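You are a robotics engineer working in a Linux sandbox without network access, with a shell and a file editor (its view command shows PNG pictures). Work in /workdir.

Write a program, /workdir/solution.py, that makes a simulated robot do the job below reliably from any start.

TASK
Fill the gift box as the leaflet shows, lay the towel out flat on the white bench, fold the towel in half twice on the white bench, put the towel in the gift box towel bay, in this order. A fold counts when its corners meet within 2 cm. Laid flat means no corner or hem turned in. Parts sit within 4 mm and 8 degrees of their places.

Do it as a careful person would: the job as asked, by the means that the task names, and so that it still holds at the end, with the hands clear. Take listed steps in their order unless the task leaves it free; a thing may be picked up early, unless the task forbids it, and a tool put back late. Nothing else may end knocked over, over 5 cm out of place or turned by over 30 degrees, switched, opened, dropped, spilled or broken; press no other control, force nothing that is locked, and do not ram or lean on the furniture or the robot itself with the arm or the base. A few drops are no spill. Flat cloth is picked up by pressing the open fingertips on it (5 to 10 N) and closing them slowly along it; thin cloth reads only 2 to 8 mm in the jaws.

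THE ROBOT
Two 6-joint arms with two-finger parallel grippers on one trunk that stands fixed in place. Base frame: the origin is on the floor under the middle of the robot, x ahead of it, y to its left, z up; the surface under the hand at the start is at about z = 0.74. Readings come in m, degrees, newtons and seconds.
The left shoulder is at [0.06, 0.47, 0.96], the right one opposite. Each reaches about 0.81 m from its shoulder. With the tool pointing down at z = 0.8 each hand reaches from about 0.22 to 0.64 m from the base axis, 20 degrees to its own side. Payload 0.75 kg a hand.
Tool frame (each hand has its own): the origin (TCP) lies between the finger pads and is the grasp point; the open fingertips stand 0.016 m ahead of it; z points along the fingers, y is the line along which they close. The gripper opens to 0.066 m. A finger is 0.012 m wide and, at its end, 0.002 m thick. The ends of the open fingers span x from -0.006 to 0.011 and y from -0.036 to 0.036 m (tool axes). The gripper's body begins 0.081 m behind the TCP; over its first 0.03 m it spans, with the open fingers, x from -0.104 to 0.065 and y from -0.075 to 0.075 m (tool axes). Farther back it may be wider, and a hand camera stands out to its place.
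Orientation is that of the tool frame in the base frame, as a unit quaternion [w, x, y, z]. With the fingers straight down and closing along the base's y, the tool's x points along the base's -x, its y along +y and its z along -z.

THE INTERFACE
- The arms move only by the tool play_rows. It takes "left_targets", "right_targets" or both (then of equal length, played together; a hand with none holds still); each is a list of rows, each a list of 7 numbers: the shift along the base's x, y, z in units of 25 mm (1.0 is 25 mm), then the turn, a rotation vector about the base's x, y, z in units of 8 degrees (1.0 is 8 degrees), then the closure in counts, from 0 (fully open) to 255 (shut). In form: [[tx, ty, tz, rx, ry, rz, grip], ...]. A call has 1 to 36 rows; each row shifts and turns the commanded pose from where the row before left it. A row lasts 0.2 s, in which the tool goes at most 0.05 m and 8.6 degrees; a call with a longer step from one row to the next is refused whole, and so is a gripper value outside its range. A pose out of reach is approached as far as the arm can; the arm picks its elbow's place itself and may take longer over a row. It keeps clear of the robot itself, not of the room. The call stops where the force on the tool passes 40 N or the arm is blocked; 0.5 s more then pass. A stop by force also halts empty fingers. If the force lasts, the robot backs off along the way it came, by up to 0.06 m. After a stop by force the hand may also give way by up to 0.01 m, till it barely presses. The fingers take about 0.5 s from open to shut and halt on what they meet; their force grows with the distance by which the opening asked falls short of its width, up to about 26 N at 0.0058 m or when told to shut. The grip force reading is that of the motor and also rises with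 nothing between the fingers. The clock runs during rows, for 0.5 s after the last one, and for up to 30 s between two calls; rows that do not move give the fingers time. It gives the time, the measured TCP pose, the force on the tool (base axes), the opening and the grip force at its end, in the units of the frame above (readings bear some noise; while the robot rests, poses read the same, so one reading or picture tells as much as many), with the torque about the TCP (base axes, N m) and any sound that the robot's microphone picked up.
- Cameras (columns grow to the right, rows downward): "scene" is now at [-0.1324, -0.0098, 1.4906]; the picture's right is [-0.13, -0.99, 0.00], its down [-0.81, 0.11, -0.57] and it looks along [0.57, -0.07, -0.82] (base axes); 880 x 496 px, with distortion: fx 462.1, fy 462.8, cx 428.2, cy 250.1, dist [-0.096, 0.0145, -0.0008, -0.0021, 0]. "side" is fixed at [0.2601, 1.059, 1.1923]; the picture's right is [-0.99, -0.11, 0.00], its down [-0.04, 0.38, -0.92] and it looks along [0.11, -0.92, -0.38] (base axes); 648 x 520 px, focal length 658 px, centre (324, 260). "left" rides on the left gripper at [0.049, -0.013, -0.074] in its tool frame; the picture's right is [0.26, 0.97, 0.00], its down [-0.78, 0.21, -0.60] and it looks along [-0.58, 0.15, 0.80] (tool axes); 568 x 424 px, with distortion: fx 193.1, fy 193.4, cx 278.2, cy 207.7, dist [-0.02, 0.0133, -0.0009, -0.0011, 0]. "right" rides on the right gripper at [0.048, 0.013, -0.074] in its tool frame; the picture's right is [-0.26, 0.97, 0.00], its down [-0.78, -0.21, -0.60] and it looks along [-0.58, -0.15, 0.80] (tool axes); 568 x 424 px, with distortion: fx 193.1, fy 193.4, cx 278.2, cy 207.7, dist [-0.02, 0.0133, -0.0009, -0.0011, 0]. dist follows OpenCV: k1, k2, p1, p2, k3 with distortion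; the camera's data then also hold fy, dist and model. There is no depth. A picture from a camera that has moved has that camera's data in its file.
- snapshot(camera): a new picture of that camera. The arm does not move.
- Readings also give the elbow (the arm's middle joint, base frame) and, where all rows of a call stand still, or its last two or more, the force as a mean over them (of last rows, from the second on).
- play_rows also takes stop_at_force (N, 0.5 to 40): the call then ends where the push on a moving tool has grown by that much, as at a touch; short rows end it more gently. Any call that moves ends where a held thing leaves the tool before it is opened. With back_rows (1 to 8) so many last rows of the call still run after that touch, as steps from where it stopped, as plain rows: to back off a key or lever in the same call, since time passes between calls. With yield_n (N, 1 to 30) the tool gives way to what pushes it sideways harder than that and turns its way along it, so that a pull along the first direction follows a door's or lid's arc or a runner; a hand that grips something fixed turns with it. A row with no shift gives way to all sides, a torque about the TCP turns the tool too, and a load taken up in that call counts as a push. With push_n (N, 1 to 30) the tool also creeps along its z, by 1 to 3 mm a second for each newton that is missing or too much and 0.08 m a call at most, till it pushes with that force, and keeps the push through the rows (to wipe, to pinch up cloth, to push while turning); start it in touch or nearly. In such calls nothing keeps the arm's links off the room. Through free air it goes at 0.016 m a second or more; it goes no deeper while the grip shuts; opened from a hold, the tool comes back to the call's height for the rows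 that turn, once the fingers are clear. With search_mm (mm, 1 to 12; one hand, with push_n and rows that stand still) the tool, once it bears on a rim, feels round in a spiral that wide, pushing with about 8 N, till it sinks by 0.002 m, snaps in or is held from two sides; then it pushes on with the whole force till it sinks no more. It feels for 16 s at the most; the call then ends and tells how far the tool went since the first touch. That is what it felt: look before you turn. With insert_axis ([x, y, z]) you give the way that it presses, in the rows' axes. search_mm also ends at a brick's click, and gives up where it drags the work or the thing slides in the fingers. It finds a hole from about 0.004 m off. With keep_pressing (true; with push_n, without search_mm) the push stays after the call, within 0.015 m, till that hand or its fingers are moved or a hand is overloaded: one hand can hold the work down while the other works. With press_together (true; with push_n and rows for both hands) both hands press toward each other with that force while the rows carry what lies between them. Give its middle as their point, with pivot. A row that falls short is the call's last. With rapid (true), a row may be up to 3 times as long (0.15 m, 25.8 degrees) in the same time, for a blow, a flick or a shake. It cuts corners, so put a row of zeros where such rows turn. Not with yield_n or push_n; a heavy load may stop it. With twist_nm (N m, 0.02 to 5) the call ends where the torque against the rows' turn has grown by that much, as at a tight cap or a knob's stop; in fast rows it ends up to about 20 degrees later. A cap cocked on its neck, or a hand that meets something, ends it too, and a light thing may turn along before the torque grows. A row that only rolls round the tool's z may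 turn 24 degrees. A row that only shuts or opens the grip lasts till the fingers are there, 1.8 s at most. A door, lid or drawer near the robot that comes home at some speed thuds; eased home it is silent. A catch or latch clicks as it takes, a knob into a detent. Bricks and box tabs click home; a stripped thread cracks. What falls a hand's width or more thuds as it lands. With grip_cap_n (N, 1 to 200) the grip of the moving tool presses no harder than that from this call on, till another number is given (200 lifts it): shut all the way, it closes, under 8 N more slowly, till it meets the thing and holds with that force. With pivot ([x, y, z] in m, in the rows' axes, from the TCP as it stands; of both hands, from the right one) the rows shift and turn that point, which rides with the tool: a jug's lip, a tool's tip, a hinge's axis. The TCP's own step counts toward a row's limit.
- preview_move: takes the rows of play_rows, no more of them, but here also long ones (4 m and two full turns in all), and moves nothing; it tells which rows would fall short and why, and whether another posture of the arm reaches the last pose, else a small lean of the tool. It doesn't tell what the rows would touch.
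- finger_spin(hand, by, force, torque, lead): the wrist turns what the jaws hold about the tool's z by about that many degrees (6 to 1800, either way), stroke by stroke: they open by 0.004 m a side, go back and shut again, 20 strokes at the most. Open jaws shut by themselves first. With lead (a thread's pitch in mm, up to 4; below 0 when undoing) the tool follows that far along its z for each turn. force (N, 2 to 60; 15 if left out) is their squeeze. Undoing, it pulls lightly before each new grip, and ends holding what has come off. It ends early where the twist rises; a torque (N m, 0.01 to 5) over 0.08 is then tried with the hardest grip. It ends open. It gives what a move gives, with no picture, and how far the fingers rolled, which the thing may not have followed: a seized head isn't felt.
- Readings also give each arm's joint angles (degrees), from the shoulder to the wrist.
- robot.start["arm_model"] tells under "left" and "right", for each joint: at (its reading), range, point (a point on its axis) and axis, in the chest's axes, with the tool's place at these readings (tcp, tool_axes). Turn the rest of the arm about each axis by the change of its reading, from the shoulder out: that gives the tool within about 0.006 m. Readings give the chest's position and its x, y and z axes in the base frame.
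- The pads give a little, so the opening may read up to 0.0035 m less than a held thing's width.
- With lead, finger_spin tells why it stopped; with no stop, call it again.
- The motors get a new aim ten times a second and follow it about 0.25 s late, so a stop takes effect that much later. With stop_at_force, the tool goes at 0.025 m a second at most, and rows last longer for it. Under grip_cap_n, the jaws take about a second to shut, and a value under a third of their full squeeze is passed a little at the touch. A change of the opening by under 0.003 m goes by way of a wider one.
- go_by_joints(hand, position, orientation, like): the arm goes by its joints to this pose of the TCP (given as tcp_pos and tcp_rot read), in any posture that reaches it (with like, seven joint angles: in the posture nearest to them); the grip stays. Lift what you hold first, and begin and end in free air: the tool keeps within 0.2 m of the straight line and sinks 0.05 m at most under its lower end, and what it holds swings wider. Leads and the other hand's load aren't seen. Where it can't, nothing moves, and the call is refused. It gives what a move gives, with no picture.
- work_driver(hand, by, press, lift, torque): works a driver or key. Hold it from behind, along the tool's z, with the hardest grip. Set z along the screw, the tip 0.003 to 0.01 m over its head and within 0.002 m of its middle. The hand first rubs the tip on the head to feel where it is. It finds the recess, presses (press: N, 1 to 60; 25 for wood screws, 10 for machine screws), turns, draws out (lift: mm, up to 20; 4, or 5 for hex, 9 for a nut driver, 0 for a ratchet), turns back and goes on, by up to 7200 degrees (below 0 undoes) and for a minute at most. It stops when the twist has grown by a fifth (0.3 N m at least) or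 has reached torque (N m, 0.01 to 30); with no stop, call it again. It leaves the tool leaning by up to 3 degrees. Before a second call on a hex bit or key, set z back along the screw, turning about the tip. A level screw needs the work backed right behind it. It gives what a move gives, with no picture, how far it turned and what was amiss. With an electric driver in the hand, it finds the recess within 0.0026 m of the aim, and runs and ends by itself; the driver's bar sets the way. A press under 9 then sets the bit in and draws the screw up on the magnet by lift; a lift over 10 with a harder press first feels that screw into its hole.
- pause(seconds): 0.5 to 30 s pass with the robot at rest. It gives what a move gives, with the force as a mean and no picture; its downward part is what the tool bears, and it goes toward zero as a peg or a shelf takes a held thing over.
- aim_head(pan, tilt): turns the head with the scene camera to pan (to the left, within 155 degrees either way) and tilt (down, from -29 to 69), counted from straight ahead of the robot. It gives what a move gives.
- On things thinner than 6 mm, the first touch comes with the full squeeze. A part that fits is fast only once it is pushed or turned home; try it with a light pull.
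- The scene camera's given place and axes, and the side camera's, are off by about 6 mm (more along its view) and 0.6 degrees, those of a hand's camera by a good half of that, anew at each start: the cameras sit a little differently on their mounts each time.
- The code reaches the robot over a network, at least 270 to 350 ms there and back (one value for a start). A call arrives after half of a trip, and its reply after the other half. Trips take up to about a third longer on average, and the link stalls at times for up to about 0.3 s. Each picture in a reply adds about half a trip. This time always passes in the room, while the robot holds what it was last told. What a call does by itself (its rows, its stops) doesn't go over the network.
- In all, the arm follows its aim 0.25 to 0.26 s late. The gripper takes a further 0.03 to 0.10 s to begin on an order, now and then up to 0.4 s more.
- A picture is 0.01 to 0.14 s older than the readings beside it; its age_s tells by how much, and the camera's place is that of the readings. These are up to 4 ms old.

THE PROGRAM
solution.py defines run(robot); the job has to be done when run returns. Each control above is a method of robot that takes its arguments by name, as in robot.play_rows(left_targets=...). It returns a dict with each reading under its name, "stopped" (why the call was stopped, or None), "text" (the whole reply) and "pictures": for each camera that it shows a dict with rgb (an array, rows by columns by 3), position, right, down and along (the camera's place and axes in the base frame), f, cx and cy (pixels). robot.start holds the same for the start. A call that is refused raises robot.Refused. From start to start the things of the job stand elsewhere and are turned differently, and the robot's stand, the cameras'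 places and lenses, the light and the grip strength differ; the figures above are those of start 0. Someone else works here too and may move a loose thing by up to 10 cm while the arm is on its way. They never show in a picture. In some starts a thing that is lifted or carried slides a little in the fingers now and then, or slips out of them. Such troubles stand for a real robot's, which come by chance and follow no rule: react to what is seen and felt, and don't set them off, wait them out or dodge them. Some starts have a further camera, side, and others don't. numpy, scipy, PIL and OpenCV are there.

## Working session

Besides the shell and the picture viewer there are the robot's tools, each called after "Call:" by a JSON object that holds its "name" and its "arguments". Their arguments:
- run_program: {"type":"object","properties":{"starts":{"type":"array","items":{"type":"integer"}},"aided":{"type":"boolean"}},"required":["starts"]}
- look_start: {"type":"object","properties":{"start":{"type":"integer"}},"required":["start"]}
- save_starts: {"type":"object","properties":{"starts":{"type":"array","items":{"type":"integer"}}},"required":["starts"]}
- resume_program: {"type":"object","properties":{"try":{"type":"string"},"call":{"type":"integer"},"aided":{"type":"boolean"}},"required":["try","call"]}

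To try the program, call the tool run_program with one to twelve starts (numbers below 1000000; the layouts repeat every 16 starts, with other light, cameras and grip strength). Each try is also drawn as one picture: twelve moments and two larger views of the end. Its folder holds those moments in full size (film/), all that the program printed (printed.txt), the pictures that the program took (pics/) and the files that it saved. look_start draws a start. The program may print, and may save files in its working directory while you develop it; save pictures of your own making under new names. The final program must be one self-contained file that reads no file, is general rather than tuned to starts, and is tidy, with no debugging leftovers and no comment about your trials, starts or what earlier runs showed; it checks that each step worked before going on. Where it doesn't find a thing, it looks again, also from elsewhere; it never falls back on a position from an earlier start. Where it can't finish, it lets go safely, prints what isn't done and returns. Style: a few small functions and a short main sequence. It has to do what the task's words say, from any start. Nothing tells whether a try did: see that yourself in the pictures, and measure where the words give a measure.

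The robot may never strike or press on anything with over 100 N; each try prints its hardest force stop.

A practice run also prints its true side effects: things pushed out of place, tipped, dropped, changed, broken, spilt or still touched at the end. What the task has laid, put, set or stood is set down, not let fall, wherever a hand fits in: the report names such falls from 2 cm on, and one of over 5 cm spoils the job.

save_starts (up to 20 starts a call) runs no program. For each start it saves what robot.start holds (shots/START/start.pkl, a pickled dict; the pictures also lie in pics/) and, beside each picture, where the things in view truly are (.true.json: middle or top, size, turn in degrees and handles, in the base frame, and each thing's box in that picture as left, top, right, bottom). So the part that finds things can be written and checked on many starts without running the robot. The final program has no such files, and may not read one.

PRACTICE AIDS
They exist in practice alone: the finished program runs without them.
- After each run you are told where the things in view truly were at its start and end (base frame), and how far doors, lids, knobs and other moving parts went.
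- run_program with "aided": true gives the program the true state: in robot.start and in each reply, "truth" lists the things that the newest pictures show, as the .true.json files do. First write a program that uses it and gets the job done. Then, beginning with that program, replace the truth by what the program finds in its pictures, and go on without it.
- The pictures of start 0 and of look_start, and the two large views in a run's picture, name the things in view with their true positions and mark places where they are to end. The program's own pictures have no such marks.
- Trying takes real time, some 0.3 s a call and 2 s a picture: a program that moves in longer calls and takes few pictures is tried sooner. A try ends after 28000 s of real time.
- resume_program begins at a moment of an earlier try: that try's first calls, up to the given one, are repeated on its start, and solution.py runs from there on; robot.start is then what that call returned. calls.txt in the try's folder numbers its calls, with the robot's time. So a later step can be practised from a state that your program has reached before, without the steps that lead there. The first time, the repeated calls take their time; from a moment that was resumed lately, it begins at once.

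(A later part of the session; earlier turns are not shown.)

```bash
cd /workdir && cat src/65_hang.py src/70_spread.py src/62_room.py src/05_job.py
```

```text
# ---------------------------------------------------------------- finding the towel's corners in the air

HANGING_PLACE = np.array([0.39, 0.04, 1.43])
LEAST_DIAGONAL = 0.415  # between two hands that hold opposite corners, once the lower one has eased off


def pointing(arm, position, lean, turn=0.0):
    """The tool at this position, leaning away from its shoulder, or by `turn` to the side of that."""
    return Frame(np.array(position, float), tool(arm.azimuth(np.array(position)) + turn * SIDE[arm.hand], lean))


def steepest(arm, position):
    """The tool at this position, as nearly upright as the arm allows."""
    poses = [pointing(arm, position, lean) for lean in range(0, 121, 5)]
    return next((pose for pose in poses if arm.reaches(pose, 4)), poses[-1])


def outline_gaps(view, points):
    """How far each point lies outside the towel's outline in this view, and whether the view can tell."""
    teal = opened(view.likeness(TOWEL_COLOUR) > 0.4, 1)
    pixels, away = view.project(points), np.linalg.norm(points - view.eye, axis=1)
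    gaps = view.sample(cv2.distanceTransform((~teal).astype(np.uint8), cv2.DIST_L2, 5), pixels) * away / view.lens[0, 0]
    shown = (view.sample(view.robot_mask & ~teal, pixels, 1.0) < 0.5) & ((points - view.eye) @ view.axes[:, 2] > 0.02)
    doubt = 0.02 * np.maximum(away - 0.12, 0)
    return np.maximum(gaps - doubt, 0) * shown, shown


def lowest_tip(views, grip):
    """The lowest point of the towel that hangs from `grip`, carved out of its outlines; None if there is none."""
    low, high = grip - [0.15, 0.15, 0.58], grip + [0.15, 0.15, -0.08]
    for step in (0.006, 0.0015):
        points = np.stack(np.meshgrid(*(np.arange(a, b, step) for a, b in zip(low, high))), -1).reshape(-1, 3)
        gaps, shown = zip(*(outline_gaps(view, points) for view in views))
        cost = points[:, 2] + 3 * np.linalg.norm(gaps, axis=0)
        cost[(np.sum(shown, 0) < max(len(views) - 1, 2)) | (np.max(gaps, 0) > 0.01)] = np.inf
        if np.isinf(cost.min()):
            return None
        tip = points[cost < cost.min() + step].mean(0) if step < 0.002 else points[np.argmin(cost)]
        low, high = tip - 0.018, tip + 0.018
    return tip


def rough_tip(view, grip):
    """The towel's lowest point in the scene camera's view, taken to hang plumb; None if nothing hangs there."""
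    plumb = grip - np.arange(0.05, 0.6, 0.005)[:, None] * UP
    rows = plumb[:, None] + np.arange(-0.12, 0.12, 0.003)[:, None] * [0, 1, 0]
    covered = (view.sample(view.likeness(TOWEL_COLOUR), view.project(rows)) > 0.5).sum(1) > 1
    return plumb[covered][-1] if covered.sum() > 5 else None


def tip_width(view, tip):
    """How many millimetres wide the towel shows in this view a little above its tip."""
    line = tip + 0.025 * UP + np.arange(-0.05, 0.05, 0.001)[:, None] * unit(np.cross(tip - view.eye, UP))
    return view.sample(view.likeness(TOWEL_COLOUR), view.project(line)).sum()


def look_at_tip(robot, arm, holder):
    """Looks at the hanging towel's lowest tip from two sides; returns it, the views and the side nearer to edge on.

    A high tip is first lowered, as a level tool up there would have its wrist straight."""
    for _ in range(3):
        views, grip = [robot.look("scene")], holder.pose.origin
        tip = rough_tip(views[0], grip)
        level = grip[2] - 0.15 if tip is None else tip[2]
        if level < 1.11 or grip[2] < 1.22:
            break
        robot.move({holder: [steepest(holder, at(HANGING_PLACE, max(grip[2] + 1.06 - level, 1.2)))]}, speed=0.1, settle=4)
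    if tip is None:
        raise Trouble("the towel slipped out of the fingers")
    for turn in (-28, 25):
        way = rot("z", arm.azimuth(grip) + turn * SIDE[arm.hand])[:, 0]
        robot.swing({arm: pointing(arm, at(grip - 0.16 * way, max(tip[2] + 0.02, BENCH + 0.18)), 72)}, gap=FULL_GAP)
        views.append(robot.look(arm.hand))
        found = lowest_tip(views, grip)
        tip = tip if found is None else found
        print("  tip", found, robot.controls.near(tip))  # DEBUG
    print("  widths", [tip_width(view, tip) for view in views[1:]])  # DEBUG
    return tip, views, -1 if tip_width(views[1], tip) < tip_width(views[2], tip) else 1


def take_lowest_tip(robot, arm, holder, misses):
    """Has the arm grip the lowest tip of the towel that the holder hangs up; tells whether it did.

    After each miss it comes from another side and grips higher. The wrist turns aside only while the tool is level."""
    def behind(back, turn):
        pose = pointing(arm, tip + (0.014 + 0.004 * misses) * UP, 92, turn)
        return shifted(pose, -back * pose.axes[:, 2])

    tip, views, side = look_at_tip(robot, arm, holder)
    grip = holder.pose.origin
    turns = [turn for turn in side * (1, -1, 0)[misses % 3] * np.array([30, 15, 0])
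             if arm.reaches(behind(0.12, turn), 3) and arm.reaches(behind(-0.02, turn), 3)]
    if not turns:
        raise Trouble(f"the towel's lowest corner hangs out of the {arm.hand} arm's reach")
    for way in ((0.12, 0), (0.09, turns[0])), ((0.035, turns[0]),):
        robot.move({arm: [behind(*step) for step in way]}, speed=0.1)
        views.append(robot.look(arm.hand))
        found = lowest_tip(views, grip)
        tip = tip if found is None else found
        print("  tip", found, robot.controls.near(tip))  # DEBUG
    robot.move({arm: [behind(-0.011 if misses else -0.006, turns[0])]}, speed=0.05)
    robot.grip([arm], 0.0, rows=4)
    print("  took", arm.gap, round(length(grip - arm.pose.origin), 3), turns[0], arm.joints, robot.other(arm).gap)  # DEBUG
    if holds_cloth(arm):
        robot.move({arm: [pointing(arm, arm.pose.origin + 0.015 * UP, 92)]})
        return holds_cloth(arm)
    robot.grip([arm], FULL_GAP)
    robot.move({arm: [behind(0.08, turns[0]), behind(0.12, 0)]}, speed=0.1)
    return False


def hand_over(robot, giver, taker):
    """Lets the towel go with one hand, and hangs it up with the other."""
    level = max(taker.pose.origin[2], 1.14)
    robot.move({taker: [pointing(taker, (0.39, 0.04 + 0.04 * SIDE[taker.hand], level), 60)],
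                giver: [pointing(giver, (0.39, 0.04 + 0.06 * SIDE[giver.hand], level), 60)]}, speed=0.14)
    robot.grip([giver], FULL_GAP)
    away = pointing(giver, (0.33, 0.04 + 0.22 * SIDE[giver.hand], level + 0.03), 40)
    robot.move({giver: [away, away], taker: [taker.pose, steepest(taker, HANGING_PLACE)]}, speed=0.14, settle=4)


def take_diagonal(robot, holder):
    """Goes from any grip on the towel to one by two opposite corners: the lowest tip is always a corner."""
    robot.move({holder: [steepest(holder, at(HANGING_PLACE, z)) for z in (1.1, HANGING_PLACE[2])]}, speed=0.14, settle=4)
    for handovers in range(5):
        taker = robot.other(holder)
        if not any(take_lowest_tip(robot, taker, holder, misses) for misses in range(5)):
            break
        if handovers and length(holder.pose.origin - taker.pose.origin) > LEAST_DIAGONAL:
            return
        hand_over(robot, holder, taker)
        holder = taker
    raise Trouble("two opposite corners of the towel could not be found")


# ---------------------------------------------------------------- laying the towel out

TIP_INSET = 0.008  # a corner that is held by its tip is held this far in, along either hem


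def lay_diagonal(robot, site, higher):
    """Stretches the towel between its two held corners and trails it down, the other two toward the robot.

    These are drawn along the bench for a stretch, at a height set by `higher`, so that they do not stay tucked under."""
    diagonal = math.hypot(TOWEL_LENGTH, TOWEL_WIDTH)
    middle = site[1] + diagonal / 2 - 0.015
    robot.move({arm: [pointing(arm, (0.36, 0.08 + 0.14 * SIDE[arm.hand], 1.16), 50)] for arm in robot.arms.values()},
               speed=0.14)
    trail = (-0.05, 0.225 + higher), (0.04, 0.18 + higher), (0.11, 0.135 + higher / 2), (0.22, 0.045), (0.235, 0.012)
    for steps in ((-0.065, 0.29),), trail:
        robot.move({arm: [reaching(arm, np.array([site[0] + x, middle + (diagonal / 2 - 0.007) * SIDE[arm.hand], BENCH + z]),
                                   tool(-58 * SIDE[arm.hand], 20)) for x, z in steps] for arm in robot.arms.values()},
                   speed=0.13, settle=3)
        check_hold(robot.arms.values())


def hem_line(view, start):
    """How plainly a hem runs on over other cloth, as a dark line, from the origin of `start` along its x."""
    shade = np.log(np.maximum(view.colours[..., 1], 0.02))
    along, across = np.arange(0.025, 0.085, 0.002), np.arange(-0.04, 0.04, 0.001)
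    points = start.place(np.stack(np.meshgrid(along, across, [0.002], indexing="ij"), -1)[:, :, 0])
    strip, cloth = view.sample(shade, view.project(points)), view.sample(towel_evidence(view), view.project(points))
    groove = np.minimum(np.roll(strip, 5, 1), np.roll(strip, -5, 1)) - strip
    groove = np.clip(groove, -0.1, 0.1) * (np.minimum(np.roll(cloth, 7, 1), np.roll(cloth, -7, 1)) > 0.5)
    rows = np.arange(len(along))
    return max(groove[rows, np.linspace(first, first + drift, len(rows)).round().astype(int)].mean()
               for first in range(28, 53) for drift in range(-14, 15))


def upper_ear(view, grips):
    """Of the two free corners of the diagonally laid towel, the arm on the upper one's side, and that corner.

    Their long hems cross at a notch, and the upper one's runs on toward the other arm's grip. None if that is unclear."""
    cloth = blobs(opened(Plan.of(view, towel_evidence(view), BENCH + LAYER) > 0, 1))
    if not cloth:
        return None
    edge = Plan.places(np.c_[np.arange(Plan.SHAPE[1]), cloth[0].argmax(0)])[cloth[0].any(0)]
    across = edge[:, 1] - np.mean([grip[1] for grip in grips.values()])
    notch, ears = edge[np.argmax(edge[:, 0] - 0.2 * np.abs(across) - (np.abs(across) > 0.09))], []
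    for arm, other in itertools.permutations(grips):
        own, opposite = grips[arm][:2], grips[other][:2]
        tip = edge[np.argmin(edge[:, 0] + ((edge[:, 1] - notch[1]) * SIDE[arm.hand] < 0))]
        ear, fill = fit_corner(view, corner_frame(tip, opposite - tip, own - tip), 0.025)
        ears.append((hem_line(view, corner_frame(notch, opposite - notch, own - notch)), fill, arm, ear))
        print("  ear", arm.hand, ear.origin, round(ear.heading), round(float(fill), 2), round(float(ears[-1][0]), 3))  # DEBUG
    (lower, *_), (upper, fill, arm, ear) = sorted(ears, key=lambda ear: ear[0])
    return (arm, ear) if upper > lower + 0.025 and fill > 0.85 else None


def lay_by_hem(robot, site, insets):
    """Lifts the towel by the long hem that both hands hold, and trails it down toward the robot."""
    def way(arm, steps):
        y = site[1] + TOWEL_LENGTH / 2 + (TOWEL_LENGTH / 2 + 0.003 - insets[arm]) * SIDE[arm.hand]
        axes = tool((-50 if insets[arm] == TIP_INSET else -75) * SIDE[arm.hand], 12)
        return [reaching(arm, np.array([site[0] + x, y, BENCH + z]), axes) for x, z in steps]

    for steps in ((0.15, 0.32), (0.32, 0.32)), ((0.315, 0.255), (0.23, 0.212), (0.15, 0.15), (0.04, 0.045), (0.018, 0.014)):
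        robot.move({arm: way(arm, steps) for arm in insets}, speed=0.13, settle=3)
        check_hold(insets)
    let_go(robot, dict.fromkeys(insets, np.array([-1.0, 0, 0])), 0.04)


def near_hem(robot, view):
    """The near corners, by arm, of a towel that lies nearly open with its near hem straight; else None."""
    corners, fills, excess, astray = fit_towel(view, 0)
    if min(fills[2:]) > 0.9 and abs(excess[2]) < 0.012 and excess.min() > -0.06 and astray < 0.004:
        return {robot.right: corners[2], robot.left: corners[3]}
    return None


def spread_towel(robot, bench, _):
    """Lays the towel out flat: anew by its near hem if little is amiss, else by way of its diagonal."""
    make_room(robot, bench)
    site = towel_site(bench)
    hem = not bench.laid_anew and near_hem(robot, bench.view)
    bench.laid_anew = bool(hem)
    if hem:
        take_hems(robot, hem, INSET, 1)
        return lay_by_hem(robot, site, dict.fromkeys(hem, INSET))
    checkpoint(robot, bench, "room")  # DEBUG
    take_diagonal(robot, take_heap(robot, bench))
    checkpoint(robot, bench, "diag")  # DEBUG
    for higher in (0, -0.03, 0.02, -0.015):
        lay_diagonal(robot, site, higher)
        checkpoint(robot, bench, "crown")  # DEBUG
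        if found := upper_ear(robot.look("scene"), {arm: fingertips(arm) for arm in robot.arms.values()}):
            break
    else:
        raise Trouble("the towel's upper corner is not to be seen")
    arm, ear = found
    let_go(robot, {arm: np.array([0, SIDE[arm.hand], 0])}, 0.04)
    take_hems(robot, {arm: ear}, INSET, 1)
    lay_by_hem(robot, site, {other: INSET if other is arm else TIP_INSET for other in robot.arms.values()})


# ---------------------------------------------------------------- making room for the towel

def towel_site(bench, least=-0.06):
    """Where the flat towel's near right corner is to lie: in reach of both hands, and well clear of the box."""
    near, grid = max(0.295, bench.front + 0.025), Plan.grid()
    taken = grown(Plan.area(block_hull(bench.box, BOX_HALF, 0)), 16)
    for hull in bench.hulls():
        taken |= grown(Plan.area(hull), 32)
    beside = taken & (grid[..., 0] > near - 0.02) & (grid[..., 0] < near + TOWEL_WIDTH + 0.01)
    return np.array([near, grid[beside][:, 1].max(initial=least), BENCH])


def heap_grips(robot, bench):
    """Arms and poses with which to take hold of an outer part of the towel, off any rim; the best first."""
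    grid, heights = Plan.grid(), bench.heights(towel=False)
    rims = cv2.morphologyEx(heights, cv2.MORPH_GRADIENT, disc(1)) > 0.01
    off_rim, obstacles = np.minimum(depth_in(~rims), 0.03), Obstacles(heights * (heights > TRAY_HEIGHT))
    middle, options = grid[bench.towel].mean(0), []
    for arm, turn in itertools.product(robot.arms.values(), range(-60, 61, 15)):
        heading = arm.azimuth(middle) + turn
        across = np.round(0.025 / Plan.CELL * rot("z", heading)[:2, 1]).astype(int)
        clear, cloth = (np.minimum.reduce([np.roll(plan, side * across, (0, 1)) for side in (-1, 0, 1)])
                        for plan in (off_rim, np.minimum(depth_in(bench.towel), 0.016)))
        worth = (1.5 * cloth + clear + 0.1 * np.linalg.norm(grid - middle, axis=2) - ~bench.towel
                 - 0.3 * np.maximum(np.linalg.norm(grid - shoulder(arm.hand)[:2], axis=2), 0.55))
        for xy, best in itertools.islice(peaks(worth, 16), 4):
            lean = least_lean(arm, [(xy, heading)])
            pose = None if lean is None else fingertips_at(xy, heading, lean, BENCH + 0.008)
            if pose and best > -0.9 and obstacles.room(pose.place(gripper_points(arm.hand, 0.06))):
                options.append((best - abs(turn) / 20000, arm, pose))
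    return [option[1:] for option in sorted(options, key=lambda option: -option[0])]


def take_heap(robot, bench):
    """Grips the towel anywhere and lifts it a little; returns the arm that holds it."""
    tried = []
    for _ in range(7):
        survey(robot, bench)
        grips = heap_grips(robot, bench) if bench.towel.any() else []
        grips = [grip for grip in grips if all(length(grip[1].origin - place) > 0.03 for place in tried)]
        if not grips:
            break
        arm, pose = grips[0]
        tried.append(pose.origin)
        robot.travel(arm, shifted(pose, 0.07 * UP), BENCH + 0.15, settle=1, gap=0.06)
        view = robot.look(arm.hand)
        spot = pose.place([PAD_MIDDLE, 0, FINGERTIP]) + 0.012 * ring(12)
        if view.sample(towel_evidence(view), view.project(spot)).sum() < 0:
            continue
        pinch(robot, arm, pose, 0.008)
        robot.move({arm: [reaching(arm, fingertips(arm) + 0.12 * UP, pose.axes)]}, speed=0.1)
        print("  heap", arm.hand, pose.origin, arm.gap)  # DEBUG
        if holds_cloth(arm):
            return arm
    raise Trouble("the towel could not be taken hold of")


def put_down(robot, bench, arm):
    """Lowers the towel that this hand holds onto the free part of the bench, and lets go."""
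    spot = towel_site(bench) + [0.11, 0.12, 0]
    way = [reaching(arm, at(spot, BENCH + z), tool(arm.azimuth(spot))) for z in (0.36, 0.2, 0.04)]
    robot.swing({arm: way[0]}, BENCH + 0.34, speed=0.14)
    robot.move({arm: way[1:]}, speed=0.14, may_stop=True)
    robot.grip([arm], FULL_GAP)


def tray_grip(tray):
    return fingertips_at(tray.place([0.003 - TRAY_HALF[0], 0, 0]), tray.heading - 90, 0, BENCH + 0.008)


def slide_tray(robot, bench, goal, tolerance):
    """Takes the tray by its near rim and slides it to the goal."""
    arm = robot.left
    for _ in range(3):
        if length(bench.tray.origin - goal.origin) < tolerance and abs(wrap(bench.tray.heading - goal.heading, 180)) < 10:
            return
        grip = tray_grip(bench.tray)
        robot.travel(arm, reaching(arm, at(grip.origin, BENCH + 0.07), grip.axes), BENCH + 0.12, settle=1, gap=0.04)
        seen = find_tray(robot.look(arm.hand))
        print("  tray", seen and (seen.origin - bench.tray.origin, seen.heading - bench.tray.heading))  # DEBUG
        if seen and length(seen.origin - bench.tray.origin) < 0.04:
            robot.move({arm: [shifted(tray_grip(seen), 0.03 * UP), tray_grip(seen)]}, speed=0.06)
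            robot.grip([arm], 0.0, rows=3)
            print("  tray gap", arm.gap)  # DEBUG
            robot.move({arm: [shifted(tray_grip(goal), 0.001 * UP)]}, speed=0.08, turn_rate=15)
            robot.grip([arm], 0.03)
            robot.move({arm: [reaching(arm, fingertips(arm) + 0.05 * UP, arm.pose.axes)]}, speed=0.1)
        survey(robot, bench)
    raise Trouble("the tray could not be slid to its place")


def tray_siding(robot, bench):
    """A place for the tray behind the part of the bench that the towel needs."""
    left_edge = Plan.grid()[bench.area & (np.abs(Plan.grid()[..., 0] - bench.front - 0.4) < 0.05)][:, 1].max()
    y = min(left_edge - 0.125, shoulder("left")[1])
    places = [level_frame((bench.front + depth + TRAY_HALF[0], y)) for depth in np.arange(0.405, 0.3, -0.005)]
    return next((place for place in places if robot.left.reaches(shifted(tray_grip(place), 0.03 * UP), 1.0)), places[-1])


def make_room(robot, bench):
    """Takes the towel off its tray, and slides the tray to the back of the bench."""
    for _ in range(4):
        survey(robot, bench)
        if bench.tray is None:
            return
        if not (bench.towel & grown(bench.tray_area(), 6)).any():
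            bench.tray_home = bench.tray_home or bench.tray
            return slide_tray(robot, bench, tray_siding(robot, bench), 0.04)
        put_down(robot, bench, take_heap(robot, bench))
    raise Trouble("the towel could not be taken off the tray")


# ---------------------------------------------------------------- the things of the job

BENCH = 0.74
BOX_HALF, BOX_HEIGHT, BOX_WALL = (0.165, 0.133), 0.036, 0.0035
BOX_FLOOR, INSERT_TOP, DIVIDER = 0.005, 0.024, (0.0215, 0.026)
BAY_MIDDLE = np.array([-0.07, 0.0, BOX_FLOOR])
TRAY_HALF, TRAY_HEIGHT = (0.135, 0.105), 0.022
TOWEL_LENGTH, TOWEL_WIDTH, LAYER = 0.432, 0.25, 0.0028
BOX_COLOUR, TRAY_COLOUR, TOWEL_COLOUR = (1, 14, 0.38), (34, 7, 0.45), (186, 18, 0.22)


@dataclass(frozen=True)
class Kind:
    """A part: its step in the leaflet, colour, sections (radius, from, to), the height it is held at, and its pocket."""
    step: int
    name: str
    colour: tuple
    sections: tuple
    held_at: float
    pocket: tuple

    @property
    def radius(self):
        return self.sections[0][0]

    @property
    def height(self):
        return self.sections[-1][2]


BOTTLE = ((0.015, 0.0, 0.058), (0.0105, 0.066, 0.082))
LEAFLET = (  # the pockets are given in the box's axes, x from the towel bay toward the pockets
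    Kind(2, "body wash bottle", (131, 25, 0.22), BOTTLE, 0.052, (0.130, 0.031)),
    Kind(2, "shampoo bottle", (212, 12, 0.36), BOTTLE, 0.052, (0.130, 0.093)),
    Kind(3, "bath oil bottle", (46, 7, 0.40), BOTTLE, 0.052, (0.130, -0.093)),
    Kind(3, "lotion bottle", (341, 11, 0.20), BOTTLE, 0.052, (0.130, -0.031)),
    Kind(4, "candle tin", (25, 5.5, 0.50), ((0.023, 0.0, 0.042),), 0.034, (0.062, -0.085)),
    Kind(4, "hand cream jar", None, ((0.021, 0.0, 0.046),), 0.036, (0.062, 0.0)),
    Kind(4, "bath salt jar", (261, 20, 0.25), ((0.021, 0.0, 0.052),), 0.042, (0.062, 0.085)),
)
CANDLE = LEAFLET[4]
POCKET_DEPTH, POCKET_PLAY, FOOT_ROUNDING = INSERT_TOP - BOX_FLOOR, 0.001, 0.0017


class Trouble(Exception):
    """A step could not be done."""
```

```bash
cd /workdir && ls runs/071_start36/*.png runs/071_start40/*.png | xargs -n1 basename | tr '\n' ' '; echo; sed -n '/done0_348/,$p' runs/071_start37/printed.txt | cut -c1-200 | grep -v '^ *$' | head -120
```

```text
film.png v0003_scene.png v0005_right.png v0007_right.png v0009_right.png v0011_right.png v0014_left.png v0016_left.png v0018_left.png v0020_scene.png v0021_scene.png v0023_right.png v0026_right.png v0029_right.png v0034_right.png v0038_right.png v0042_right.png v0055_right.png v0057_right.png v0060_right.png v0062_right.png v0066_right.png v0070_right.png v0083_right.png v0086_left.png v0090_left.png v0092_left.png v0095_left.png v0100_left.png v0105_right.png v0107_right.png v0109_right.png v0114_right.png v0116_right.png v0129_right.png v0132_left.png v0136_left.png v0138_left.png v0141_left.png v0146_left.png v0151_right.png v0155_right.png v0157_right.png v0163_right.png v0167_right.png v0171_right.png v0184_right.png v0186_right.png v0189_right.png v0191_right.png v0194_right.png v0199_right.png v0203_right.png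 v0207_right.png v0210_right.png v0214_right.png v0216_right.png v0229_right.png v0231_right.png v0234_right.png v0236_right.png v0240_right.png v0244_right.png v0248_right.png v0251_right.png v0264_right.png v0266_right.png v0270_right.png v0274_right.png v0280_right.png v0282_right.png v0284_right.png v0297_right.png v0299_scene.png v0300_scene.png v0301_scene.png v0303_left.png v0312_scene.png v0314_left.png v0321_scene.png v0322_scene.png v0324_left.png v0330_scene.png v0332_scene.png v0334_right.png v0336_right.png v0338_right.png v0340_right.png v0347_scene.png v0349_left.png v0351_left.png v0353_left.png v0355_left.png v0364_scene.png v0368_right.png v0378_scene.png v0380_left.png v0381_right.png v0387_scene.png v0388_left.png v0389_right.png v0391_left.png v0392_right.png v0394_scene.png v0395_left.png v0396_right.png v0398_left.png v0399_right.png v0402_left.png v0403_right.png v0405_scene.png v0407_left.png v0413_scene.png v0415_left.png v0418_left.png v0420_scene.png v0421_scene.png v0422_scene.png v0424_left.png v0430_scene.png v0432_scene.png v0434_right.png v0436_right.png v0438_right.png v0440_right.png v0447_scene.png v0449_left.png v0451_left.png v0453_left.png v0455_left.png v0462_scene.png v0464_right.png v0466_right.png v0468_right.png v0470_right.png v0477_scene.png v0479_left.png v0481_left.png v0483_left.png v0485_left.png v0490_scene.png v0492_left.png v0494_left.png v0496_left.png v0498_left.png v0503_scene.png v0505_left.png v0507_left.png v0509_left.png v0511_left.png film.png v0003_scene.png v0005_right.png v0007_right.png v0009_right.png v0011_right.png v0014_left.png v0016_left.png v0018_left.png v0020_scene.png v0021_scene.png v0023_right.png v0025_right.png v0029_right.png v0034_right.png v0037_right.png v0039_right.png v0052_right.png v0054_right.png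 v0056_right.png v0058_right.png v0062_right.png v0064_right.png v0077_right.png v0079_right.png v0083_right.png v0087_right.png v0092_right.png v0096_right.png v0109_right.png v0111_right.png v0115_right.png v0118_right.png v0124_right.png v0127_right.png v0135_right.png v0139_right.png v0152_right.png v0155_left.png v0159_left.png v0161_left.png v0163_left.png v0168_left.png v0173_right.png v0175_right.png v0179_right.png v0185_right.png v0189_right.png v0191_right.png v0204_right.png v0206_right.png v0210_right.png v0213_right.png v0218_right.png v0221_right.png v0228_right.png v0232_right.png v0239_right.png v0243_right.png v0246_right.png v0253_right.png v0257_right.png v0270_right.png v0272_right.png v0274_right.png v0277_right.png v0283_right.png v0286_right.png v0294_right.png v0296_right.png v0309_right.png v0311_scene.png v0312_scene.png v0313_scene.png v0315_left.png v0324_scene.png v0326_left.png v0333_scene.png v0334_scene.png v0336_left.png v0342_scene.png v0344_scene.png v0346_right.png v0348_right.png v0350_right.png v0352_right.png v0359_scene.png v0361_left.png v0363_left.png v0365_left.png v0367_left.png v0374_scene.png v0378_right.png v0388_scene.png v0390_left.png v0391_right.png v0397_scene.png v0398_left.png v0399_right.png v0401_left.png v0402_right.png v0405_left.png v0406_right.png v0408_scene.png v0410_left.png v0416_scene.png v0418_left.png v0421_left.png v0423_scene.png v0425_right.png v0430_right.png v0433_scene.png v0435_right.png v0438_right.png v0440_scene.png v0441_scene.png v0442_scene.png v0444_right.png v0450_scene.png v0452_scene.png v0454_left.png v0456_left.png v0458_left.png v0460_left.png v0467_scene.png v0469_right.png v0471_right.png v0473_right.png v0475_right.png v0482_scene.png v0486_left.png v0496_scene.png v0498_left.png v0499_right.png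 v0505_scene.png v0506_left.png v0507_right.png v0509_left.png v0510_right.png v0513_left.png v0514_right.png v0516_scene.png v0518_left.png v0524_scene.png v0526_left.png v0529_left.png 
== checkpoint done0_348 call 348 t=566.4 real=919
STEP spread_towel
   [349 scene]
   [350 scene]
   [352 left]
  touch [(np.float64(13.9), np.float64(11.4))]
  FAR left 0.019 356
  heap left [0.55  0.373 0.764] 0.0067
   [361 scene]
   [363 left]
  tray (array([0., 0., 0.]), 3.999999999999999)
  tray gap 0.0029
   [370 scene]
  corners [[0.173, -0.535], [0.307, -0.946], [0.069, -1.023], [-0.064, -0.612]] [0.0, 0.0, 0.0, 0.0] 100 [-0. -0.  0. -0.]
  truth ([[0.345, 0.039, 0.743], [0.467, 0.13, 0.743], [0.422, 0.034, 0.778], [0.433, 0.137, 0.747]], 0.18)
== checkpoint room call 370 t=637.0 real=1140
   [371 scene]
   [373 left]
  FAR left 0.013 374
  touch [(np.float64(26.4), np.float64(9.0))]
  FAR left 0.018 377
  heap left [0.357 0.04  0.764] 0.0034
   [379 scene]
   [381 right]
  tip [ 0.378 -0.005  0.958] corner 0 off [-15. -33.  -5.] (z [0.963 1.    1.418 1.273])
   [383 right]
  tip [0.377 0.02  0.963] corner 0 off [-13. -10.  -0.] (z [0.963 1.    1.417 1.273])
  widths [np.float32(8.392862), np.float32(39.094612)]
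   [385 right]
  tip [0.377 0.019 0.962] corner 0 off [-14. -10.  -2.] (z [0.964 1.    1.419 1.274])
   [387 right]
  tip [0.376 0.018 0.962] corner 0 off [-14. -13.  -2.] (z [0.964 1.    1.421 1.274])
  took 0.0 0.449 -30 [ 44.5  33.3 101.3 -53.3 -59.7  36. ] 0.0034
   [392 scene]
   [394 right]
  tip [ 0.386 -0.039  0.976] corner 1 off [-32. -41. -24.] (z [0.963 1.    1.42  1.274])
   [396 right]
  tip [0.412 0.048 0.963] corner 0 off [18. 17. -0.] (z [0.963 1.    1.42  1.274])
  widths [np.float32(0.0), np.float32(61.080917)]
   [398 right]
  tip [0.392 0.036 0.964] corner 0 off [1. 6. 1.] (z [0.963 1.    1.419 1.273])
   [400 right]
  tip [0.394 0.037 0.964] corner 0 off [-7.  3. -0.] (z [0.964 1.    1.416 1.274])
  took 0.0 0.444 30 [ 69.1  36.4  94.   51.5 -56.3 -36.4] 0.0034
   [405 scene]
   [407 right]
  tip [ 0.388 -0.039  0.97 ] corner 1 off [-32. -40. -30.] (z [0.962 1.    1.42  1.273])
   [409 right]
  tip [0.374 0.018 0.962] corner 0 off [-19. -14.   0.] (z [0.962 0.999 1.418 1.272])
  widths [np.float32(2.4887803), np.float32(61.81849)]
   [411 right]
  tip [0.375 0.017 0.962] corner 0 off [-18. -13.   1.] (z [0.961 0.999 1.417 1.272])
   [413 right]
  tip [0.374 0.017 0.962] corner 0 off [-22. -13.   1.] (z [0.961 0.999 1.419 1.272])
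  took 0.0017 0.441 0 [ 57.7  27.4 110.6  -1.5 -49.3   1.5] 0.0034
   [420 scene]
   [422 left]
  tip [0.445 0.011 0.835] corner 1 off [ 19. -61.  92.] (z [0.742 0.743 0.743 0.745])
   [424 left]
  tip [0.272 0.101 0.831] corner 0 off [-120.  -26.   89.] (z [0.742 0.743 0.743 0.745])
  widths [np.float32(0.0), np.float32(16.752552)]
spread towel: a pose is out of the left arm's reach
 424
  FAR right 0.019 430
   [431 scene]
== checkpoint done0_431 call 431 t=777.9 real=1729
STEP spread_towel
   [432 scene]
  corners [[0.173, -0.535], [0.307, -0.946], [0.069, -1.023], [-0.064, -0.612]] [0.0, 0.0, 0.0, 0.0] 112 [-0. -0.  0. -0.]
  truth ([[0.39, 0.125, 0.743], [0.428, 0.071, 0.743], [0.518, 0.02, 0.743], [0.468, 0.103, 0.744]], 0.27)
== checkpoint room call 432 t=777.9 real=1733
   [433 scene]
   [435 left]
  touch [(np.float64(15.3), np.float64(11.0))]
  FAR left 0.02 439
  heap left [0.347 0.053 0.764] 0.0084
   [441 scene]
   [443 scene]
   [445 right]
  tip [ 0.388 -0.019  1.037] corner 2 off [ 0. -1.  0.] (z [1.265 1.233 1.037 1.039])
   [447 right]
  tip [0.43  0.067 1.039] corner 3 off [ 4. -4.  1.] (z [1.265 1.233 1.036 1.038])
  widths [np.float32(50.494003), np.float32(42.44365)]
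   [449 right]
  tip [0.426 0.061 1.039] corner 3 off [-13.  -7.   2.] (z [1.264 1.232 1.04  1.037])
   [451 right]
  tip [0.426 0.06  1.039] corner 3 off [-4. -9.  2.] (z [1.264 1.231 1.038 1.037])
  took 0.0043 0.303 30 [ 67.7  34.1  81.3  60.3 -48.3 -51.7] 0.0084
   [458 scene]
   [460 left]
  tip [0.355 0.089 1.035] corner 0 off [-76. -36. -40.] (z [1.075 1.065 1.419 1.417])
   [462 left]
  tip [0.416 0.033 1.041] corner 1 off [-72.  21. -24.] (z [1.075 1.065 1.419 1.417])
  widths [np.float32(0.0), np.float32(18.321075)]
   [464 left]
  tip [0.369 0.066 1.04 ] corner 0 off [-65. -60. -36.] (z [1.076 1.065 1.419 1.417])
   [466 left]
  tip [0.369 0.066 1.04 ] corner 0 off [-50. -60. -33.] (z [1.073 1.065 1.419 1.417])
  took 0.0026 0.377 -30 [ 38.1  13.1 116.8 -60.  -58.4  41.4] 0.0043
  FAR right 0.014 470
  FAR right 0.014 472
   [473 scene]
   [475 scene]
   [477 right]
  tip [0.386 0.013 1.019] corner 2 off [ -4. -12.  -1.] (z [1.251 1.142 1.02  1.1  ])
   [479 right]
  tip [0.385 0.017 1.021] corner 2 off [-5. -8. -0.] (z [1.251 1.142 1.021 1.101])
  widths [np.float32(14.967585), np.float32(11.807875)]
   [481 right]
  tip [0.385 0.018 1.021] corner 2 off [-5. -7.  0.] (z [1.251 1.143 1.021 1.101])
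   [483 right]
  tip [0.384 0.018 1.022] corner 2 off [-6. -7.  1.] (z [1.251 1.143 1.021 1.101])
  took 0.0022 0.223 30 [ 70.2  26.9  99.4  54.9 -54.1 -41.4] 0.0024
  FAR right 0.049 487
  STUCK right [ 56.7   9.5  99.  -13.   -1.3  12.9] [4] 6 487
   [492 scene]
   [494 left]
  tip [ 0.518 -0.059  0.954] corner 0 off [ 104. -142.  -22.] (z [0.976 1.042 1.439 1.278])
   [496 left]
  tip [ 0.49  -0.034  0.974] corner 0 off [  73. -116.   -2.] (z [0.976 1.042 1.439 1.279])
```

```bash
cd /workdir && grep -n -A3 'done3_420\|done4_440' runs/071_start36/printed.txt runs/071_start40/printed.txt | cut -c1-220; sed -n '/done0_431/,$p' runs/071_start37/printed.txt | cut -c1-160 | grep -v '^ *$' | sed -n '48,110p'; cd dev && python3 - <<'E'
import cv2, numpy as np
a=cv2.imread('/workdir/runs/071_start36/v0420_scene.png'); b=cv2.imread('/workdir/runs/071_start40/v0440_scene.png')
cv2.imwrite('/workdir/v/a.png', np.vstack([cv2.resize(a[150:450,250:650],None,fx=2,fy=2,interpolation=cv2.INTER_CUBIC), cv2.resize(b[100:400,450:850],None,fx=2,fy=2,interpolation=cv2.INTER_CUBIC)]))
E
```

```text
runs/071_start36/printed.txt:397:== checkpoint done3_420 call 420 t=787.3 real=2164
runs/071_start36/printed.txt-398-  corners [[0.481, 0.246], [0.485, 0.03], [0.335, 0.028], [0.333, 0.238]] [1.0, 0.79, 1.0, 0.97] 86 [-0. 25. -6. 24.]
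runs/071_start36/printed.txt-399-  truth ([[0.467, 0.031, 0.759], [0.472, 0.043, 0.761], [0.465, 0.033, 0.743], [0.465, 0.032, 0.753]], 0.26)
runs/071_start36/printed.txt-400-STEP spread_towel
--
runs/071_start40/printed.txt:455:== checkpoint done4_440 call 440 t=800.0 real=2165
runs/071_start40/printed.txt-456-  corners [[0.511, -0.292], [0.459, -0.514], [0.31, -0.462], [0.377, -0.257]] [0.94, 0.61, 0.98, 1.0] 23 [12. 33. -0. 14.]
runs/071_start40/printed.txt-457-  truth ([[0.434, -0.505, 0.758], [0.45, -0.49, 0.763], [0.429, -0.489, 0.747], [0.426, -0.504, 0.752]], 0.28)
runs/071_start40/printed.txt-458-STEP spread_towel
  took 0.0022 0.223 30 [ 70.2  26.9  99.4  54.9 -54.1 -41.4] 0.0024
  FAR right 0.049 487
  STUCK right [ 56.7   9.5  99.  -13.   -1.3  12.9] [4] 6 487
   [492 scene]
   [494 left]
  tip [ 0.518 -0.059  0.954] corner 0 off [ 104. -142.  -22.] (z [0.976 1.042 1.439 1.278])
   [496 left]
  tip [ 0.49  -0.034  0.974] corner 0 off [  73. -116.   -2.] (z [0.976 1.042 1.439 1.279])
  widths [np.float32(18.280277), np.float32(0.0)]
   [498 left]
  tip [0.427 0.023 0.993] corner 0 off [-6. -7.  2.] (z [0.991 1.041 1.439 1.28 ])
   [500 left]
  tip [0.415 0.039 1.01 ] corner 0 off [ -8. -32.  -8.] (z [1.018 1.042 1.439 1.278])
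  took 0.0077 0.412 30 [ 65.5  23.9 106.4  51.1 -57.6 -37.1] 0.0022
  FAR right 0.016 504
  FAR right 0.012 506
   [507 scene]
   [509 right]
  tip [0.501 0.087 1.027] corner 2 off [ 81. 106. -17.] (z [1.434 1.282 1.044 1.108])
   [511 right]
  tip [ 0.42  -0.022  1.047] corner 2 off [-2. -2.  2.] (z [1.434 1.282 1.045 1.108])
  widths [np.float32(18.208847), np.float32(0.0)]
   [513 right]
  tip [ 0.42  -0.022  1.046] corner 2 off [-1. -1.  1.] (z [1.435 1.282 1.045 1.108])
   [515 right]
  tip [ 0.419 -0.022  1.046] corner 2 off [-2. -1.  1.] (z [1.435 1.282 1.045 1.109])
  took 0.0024 0.38 30 [ 65.1  22.7 101.1  56.2 -53.5 -44. ] 0.0077
spread towel: two opposite corners of the towel could not be found
 521
   [528 scene]
== checkpoint done0_528 call 528 t=987.6 real=2760
STEP spread_towel
   [529 scene]
  corners [[0.173, -0.535], [0.307, -0.946], [0.069, -1.023], [-0.064, -0.612]] [0.0, 0.0, 0.0, 0.0] 91 [-0. -0.  0. -0.]
  truth ([[0.43, 0.039, 0.743], [0.4, 0.071, 0.743], [0.38, 0.08, 0.776], [0.402, 0.033, 0.758]], 0.18)
== checkpoint room call 529 t=987.6 real=2763
   [530 scene]
   [532 left]
  touch [(np.float64(8.2), np.float64(12.7))]
  FAR left 0.02 536
  heap left [0.422 0.103 0.764] 0.0142
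   [538 scene]
   [540 scene]
   [542 right]
  tip [0.458 0.087 1.009] corner 0 off [33. 10. -5.] (z [1.014 1.157 1.184 1.176])
   [544 right]
  tip [0.423 0.032 1.015] corner 0 off [ -2. -45.   1.] (z [1.014 1.157 1.184 1.176])
  widths [np.float32(59.501453), np.float32(12.376344)]
   [546 right]
  tip [0.421 0.031 1.016] corner 0 off [ -4. -46.   2.] (z [1.014 1.157 1.184 1.176])
   [548 right]
  tip [0.42  0.031 1.016] corner 0 off [ -5. -46.   2.] (z [1.014 1.157 1.184 1.176])
  took 0.0043 0.181 30 [ 67.   31.9  90.7  56.  -51.9 -44.3] 0.0132
ep(robot, bench, *arguments)
  File "solution.py", line 2020, in spread_towel
    take_diagonal(robot, take_heap(robot, bench))
  File "solution.py", line 1930, in take_diagonal
    hand_over(robot, holder, taker)
  File "solution.py", line 1916, in hand_over
    robot.grip([giver], FULL_GAP)
  File "solution.py", line 842, in grip
    return self.call("play_rows", **targets, **options)
  File "solution.py", line 777, in call
```

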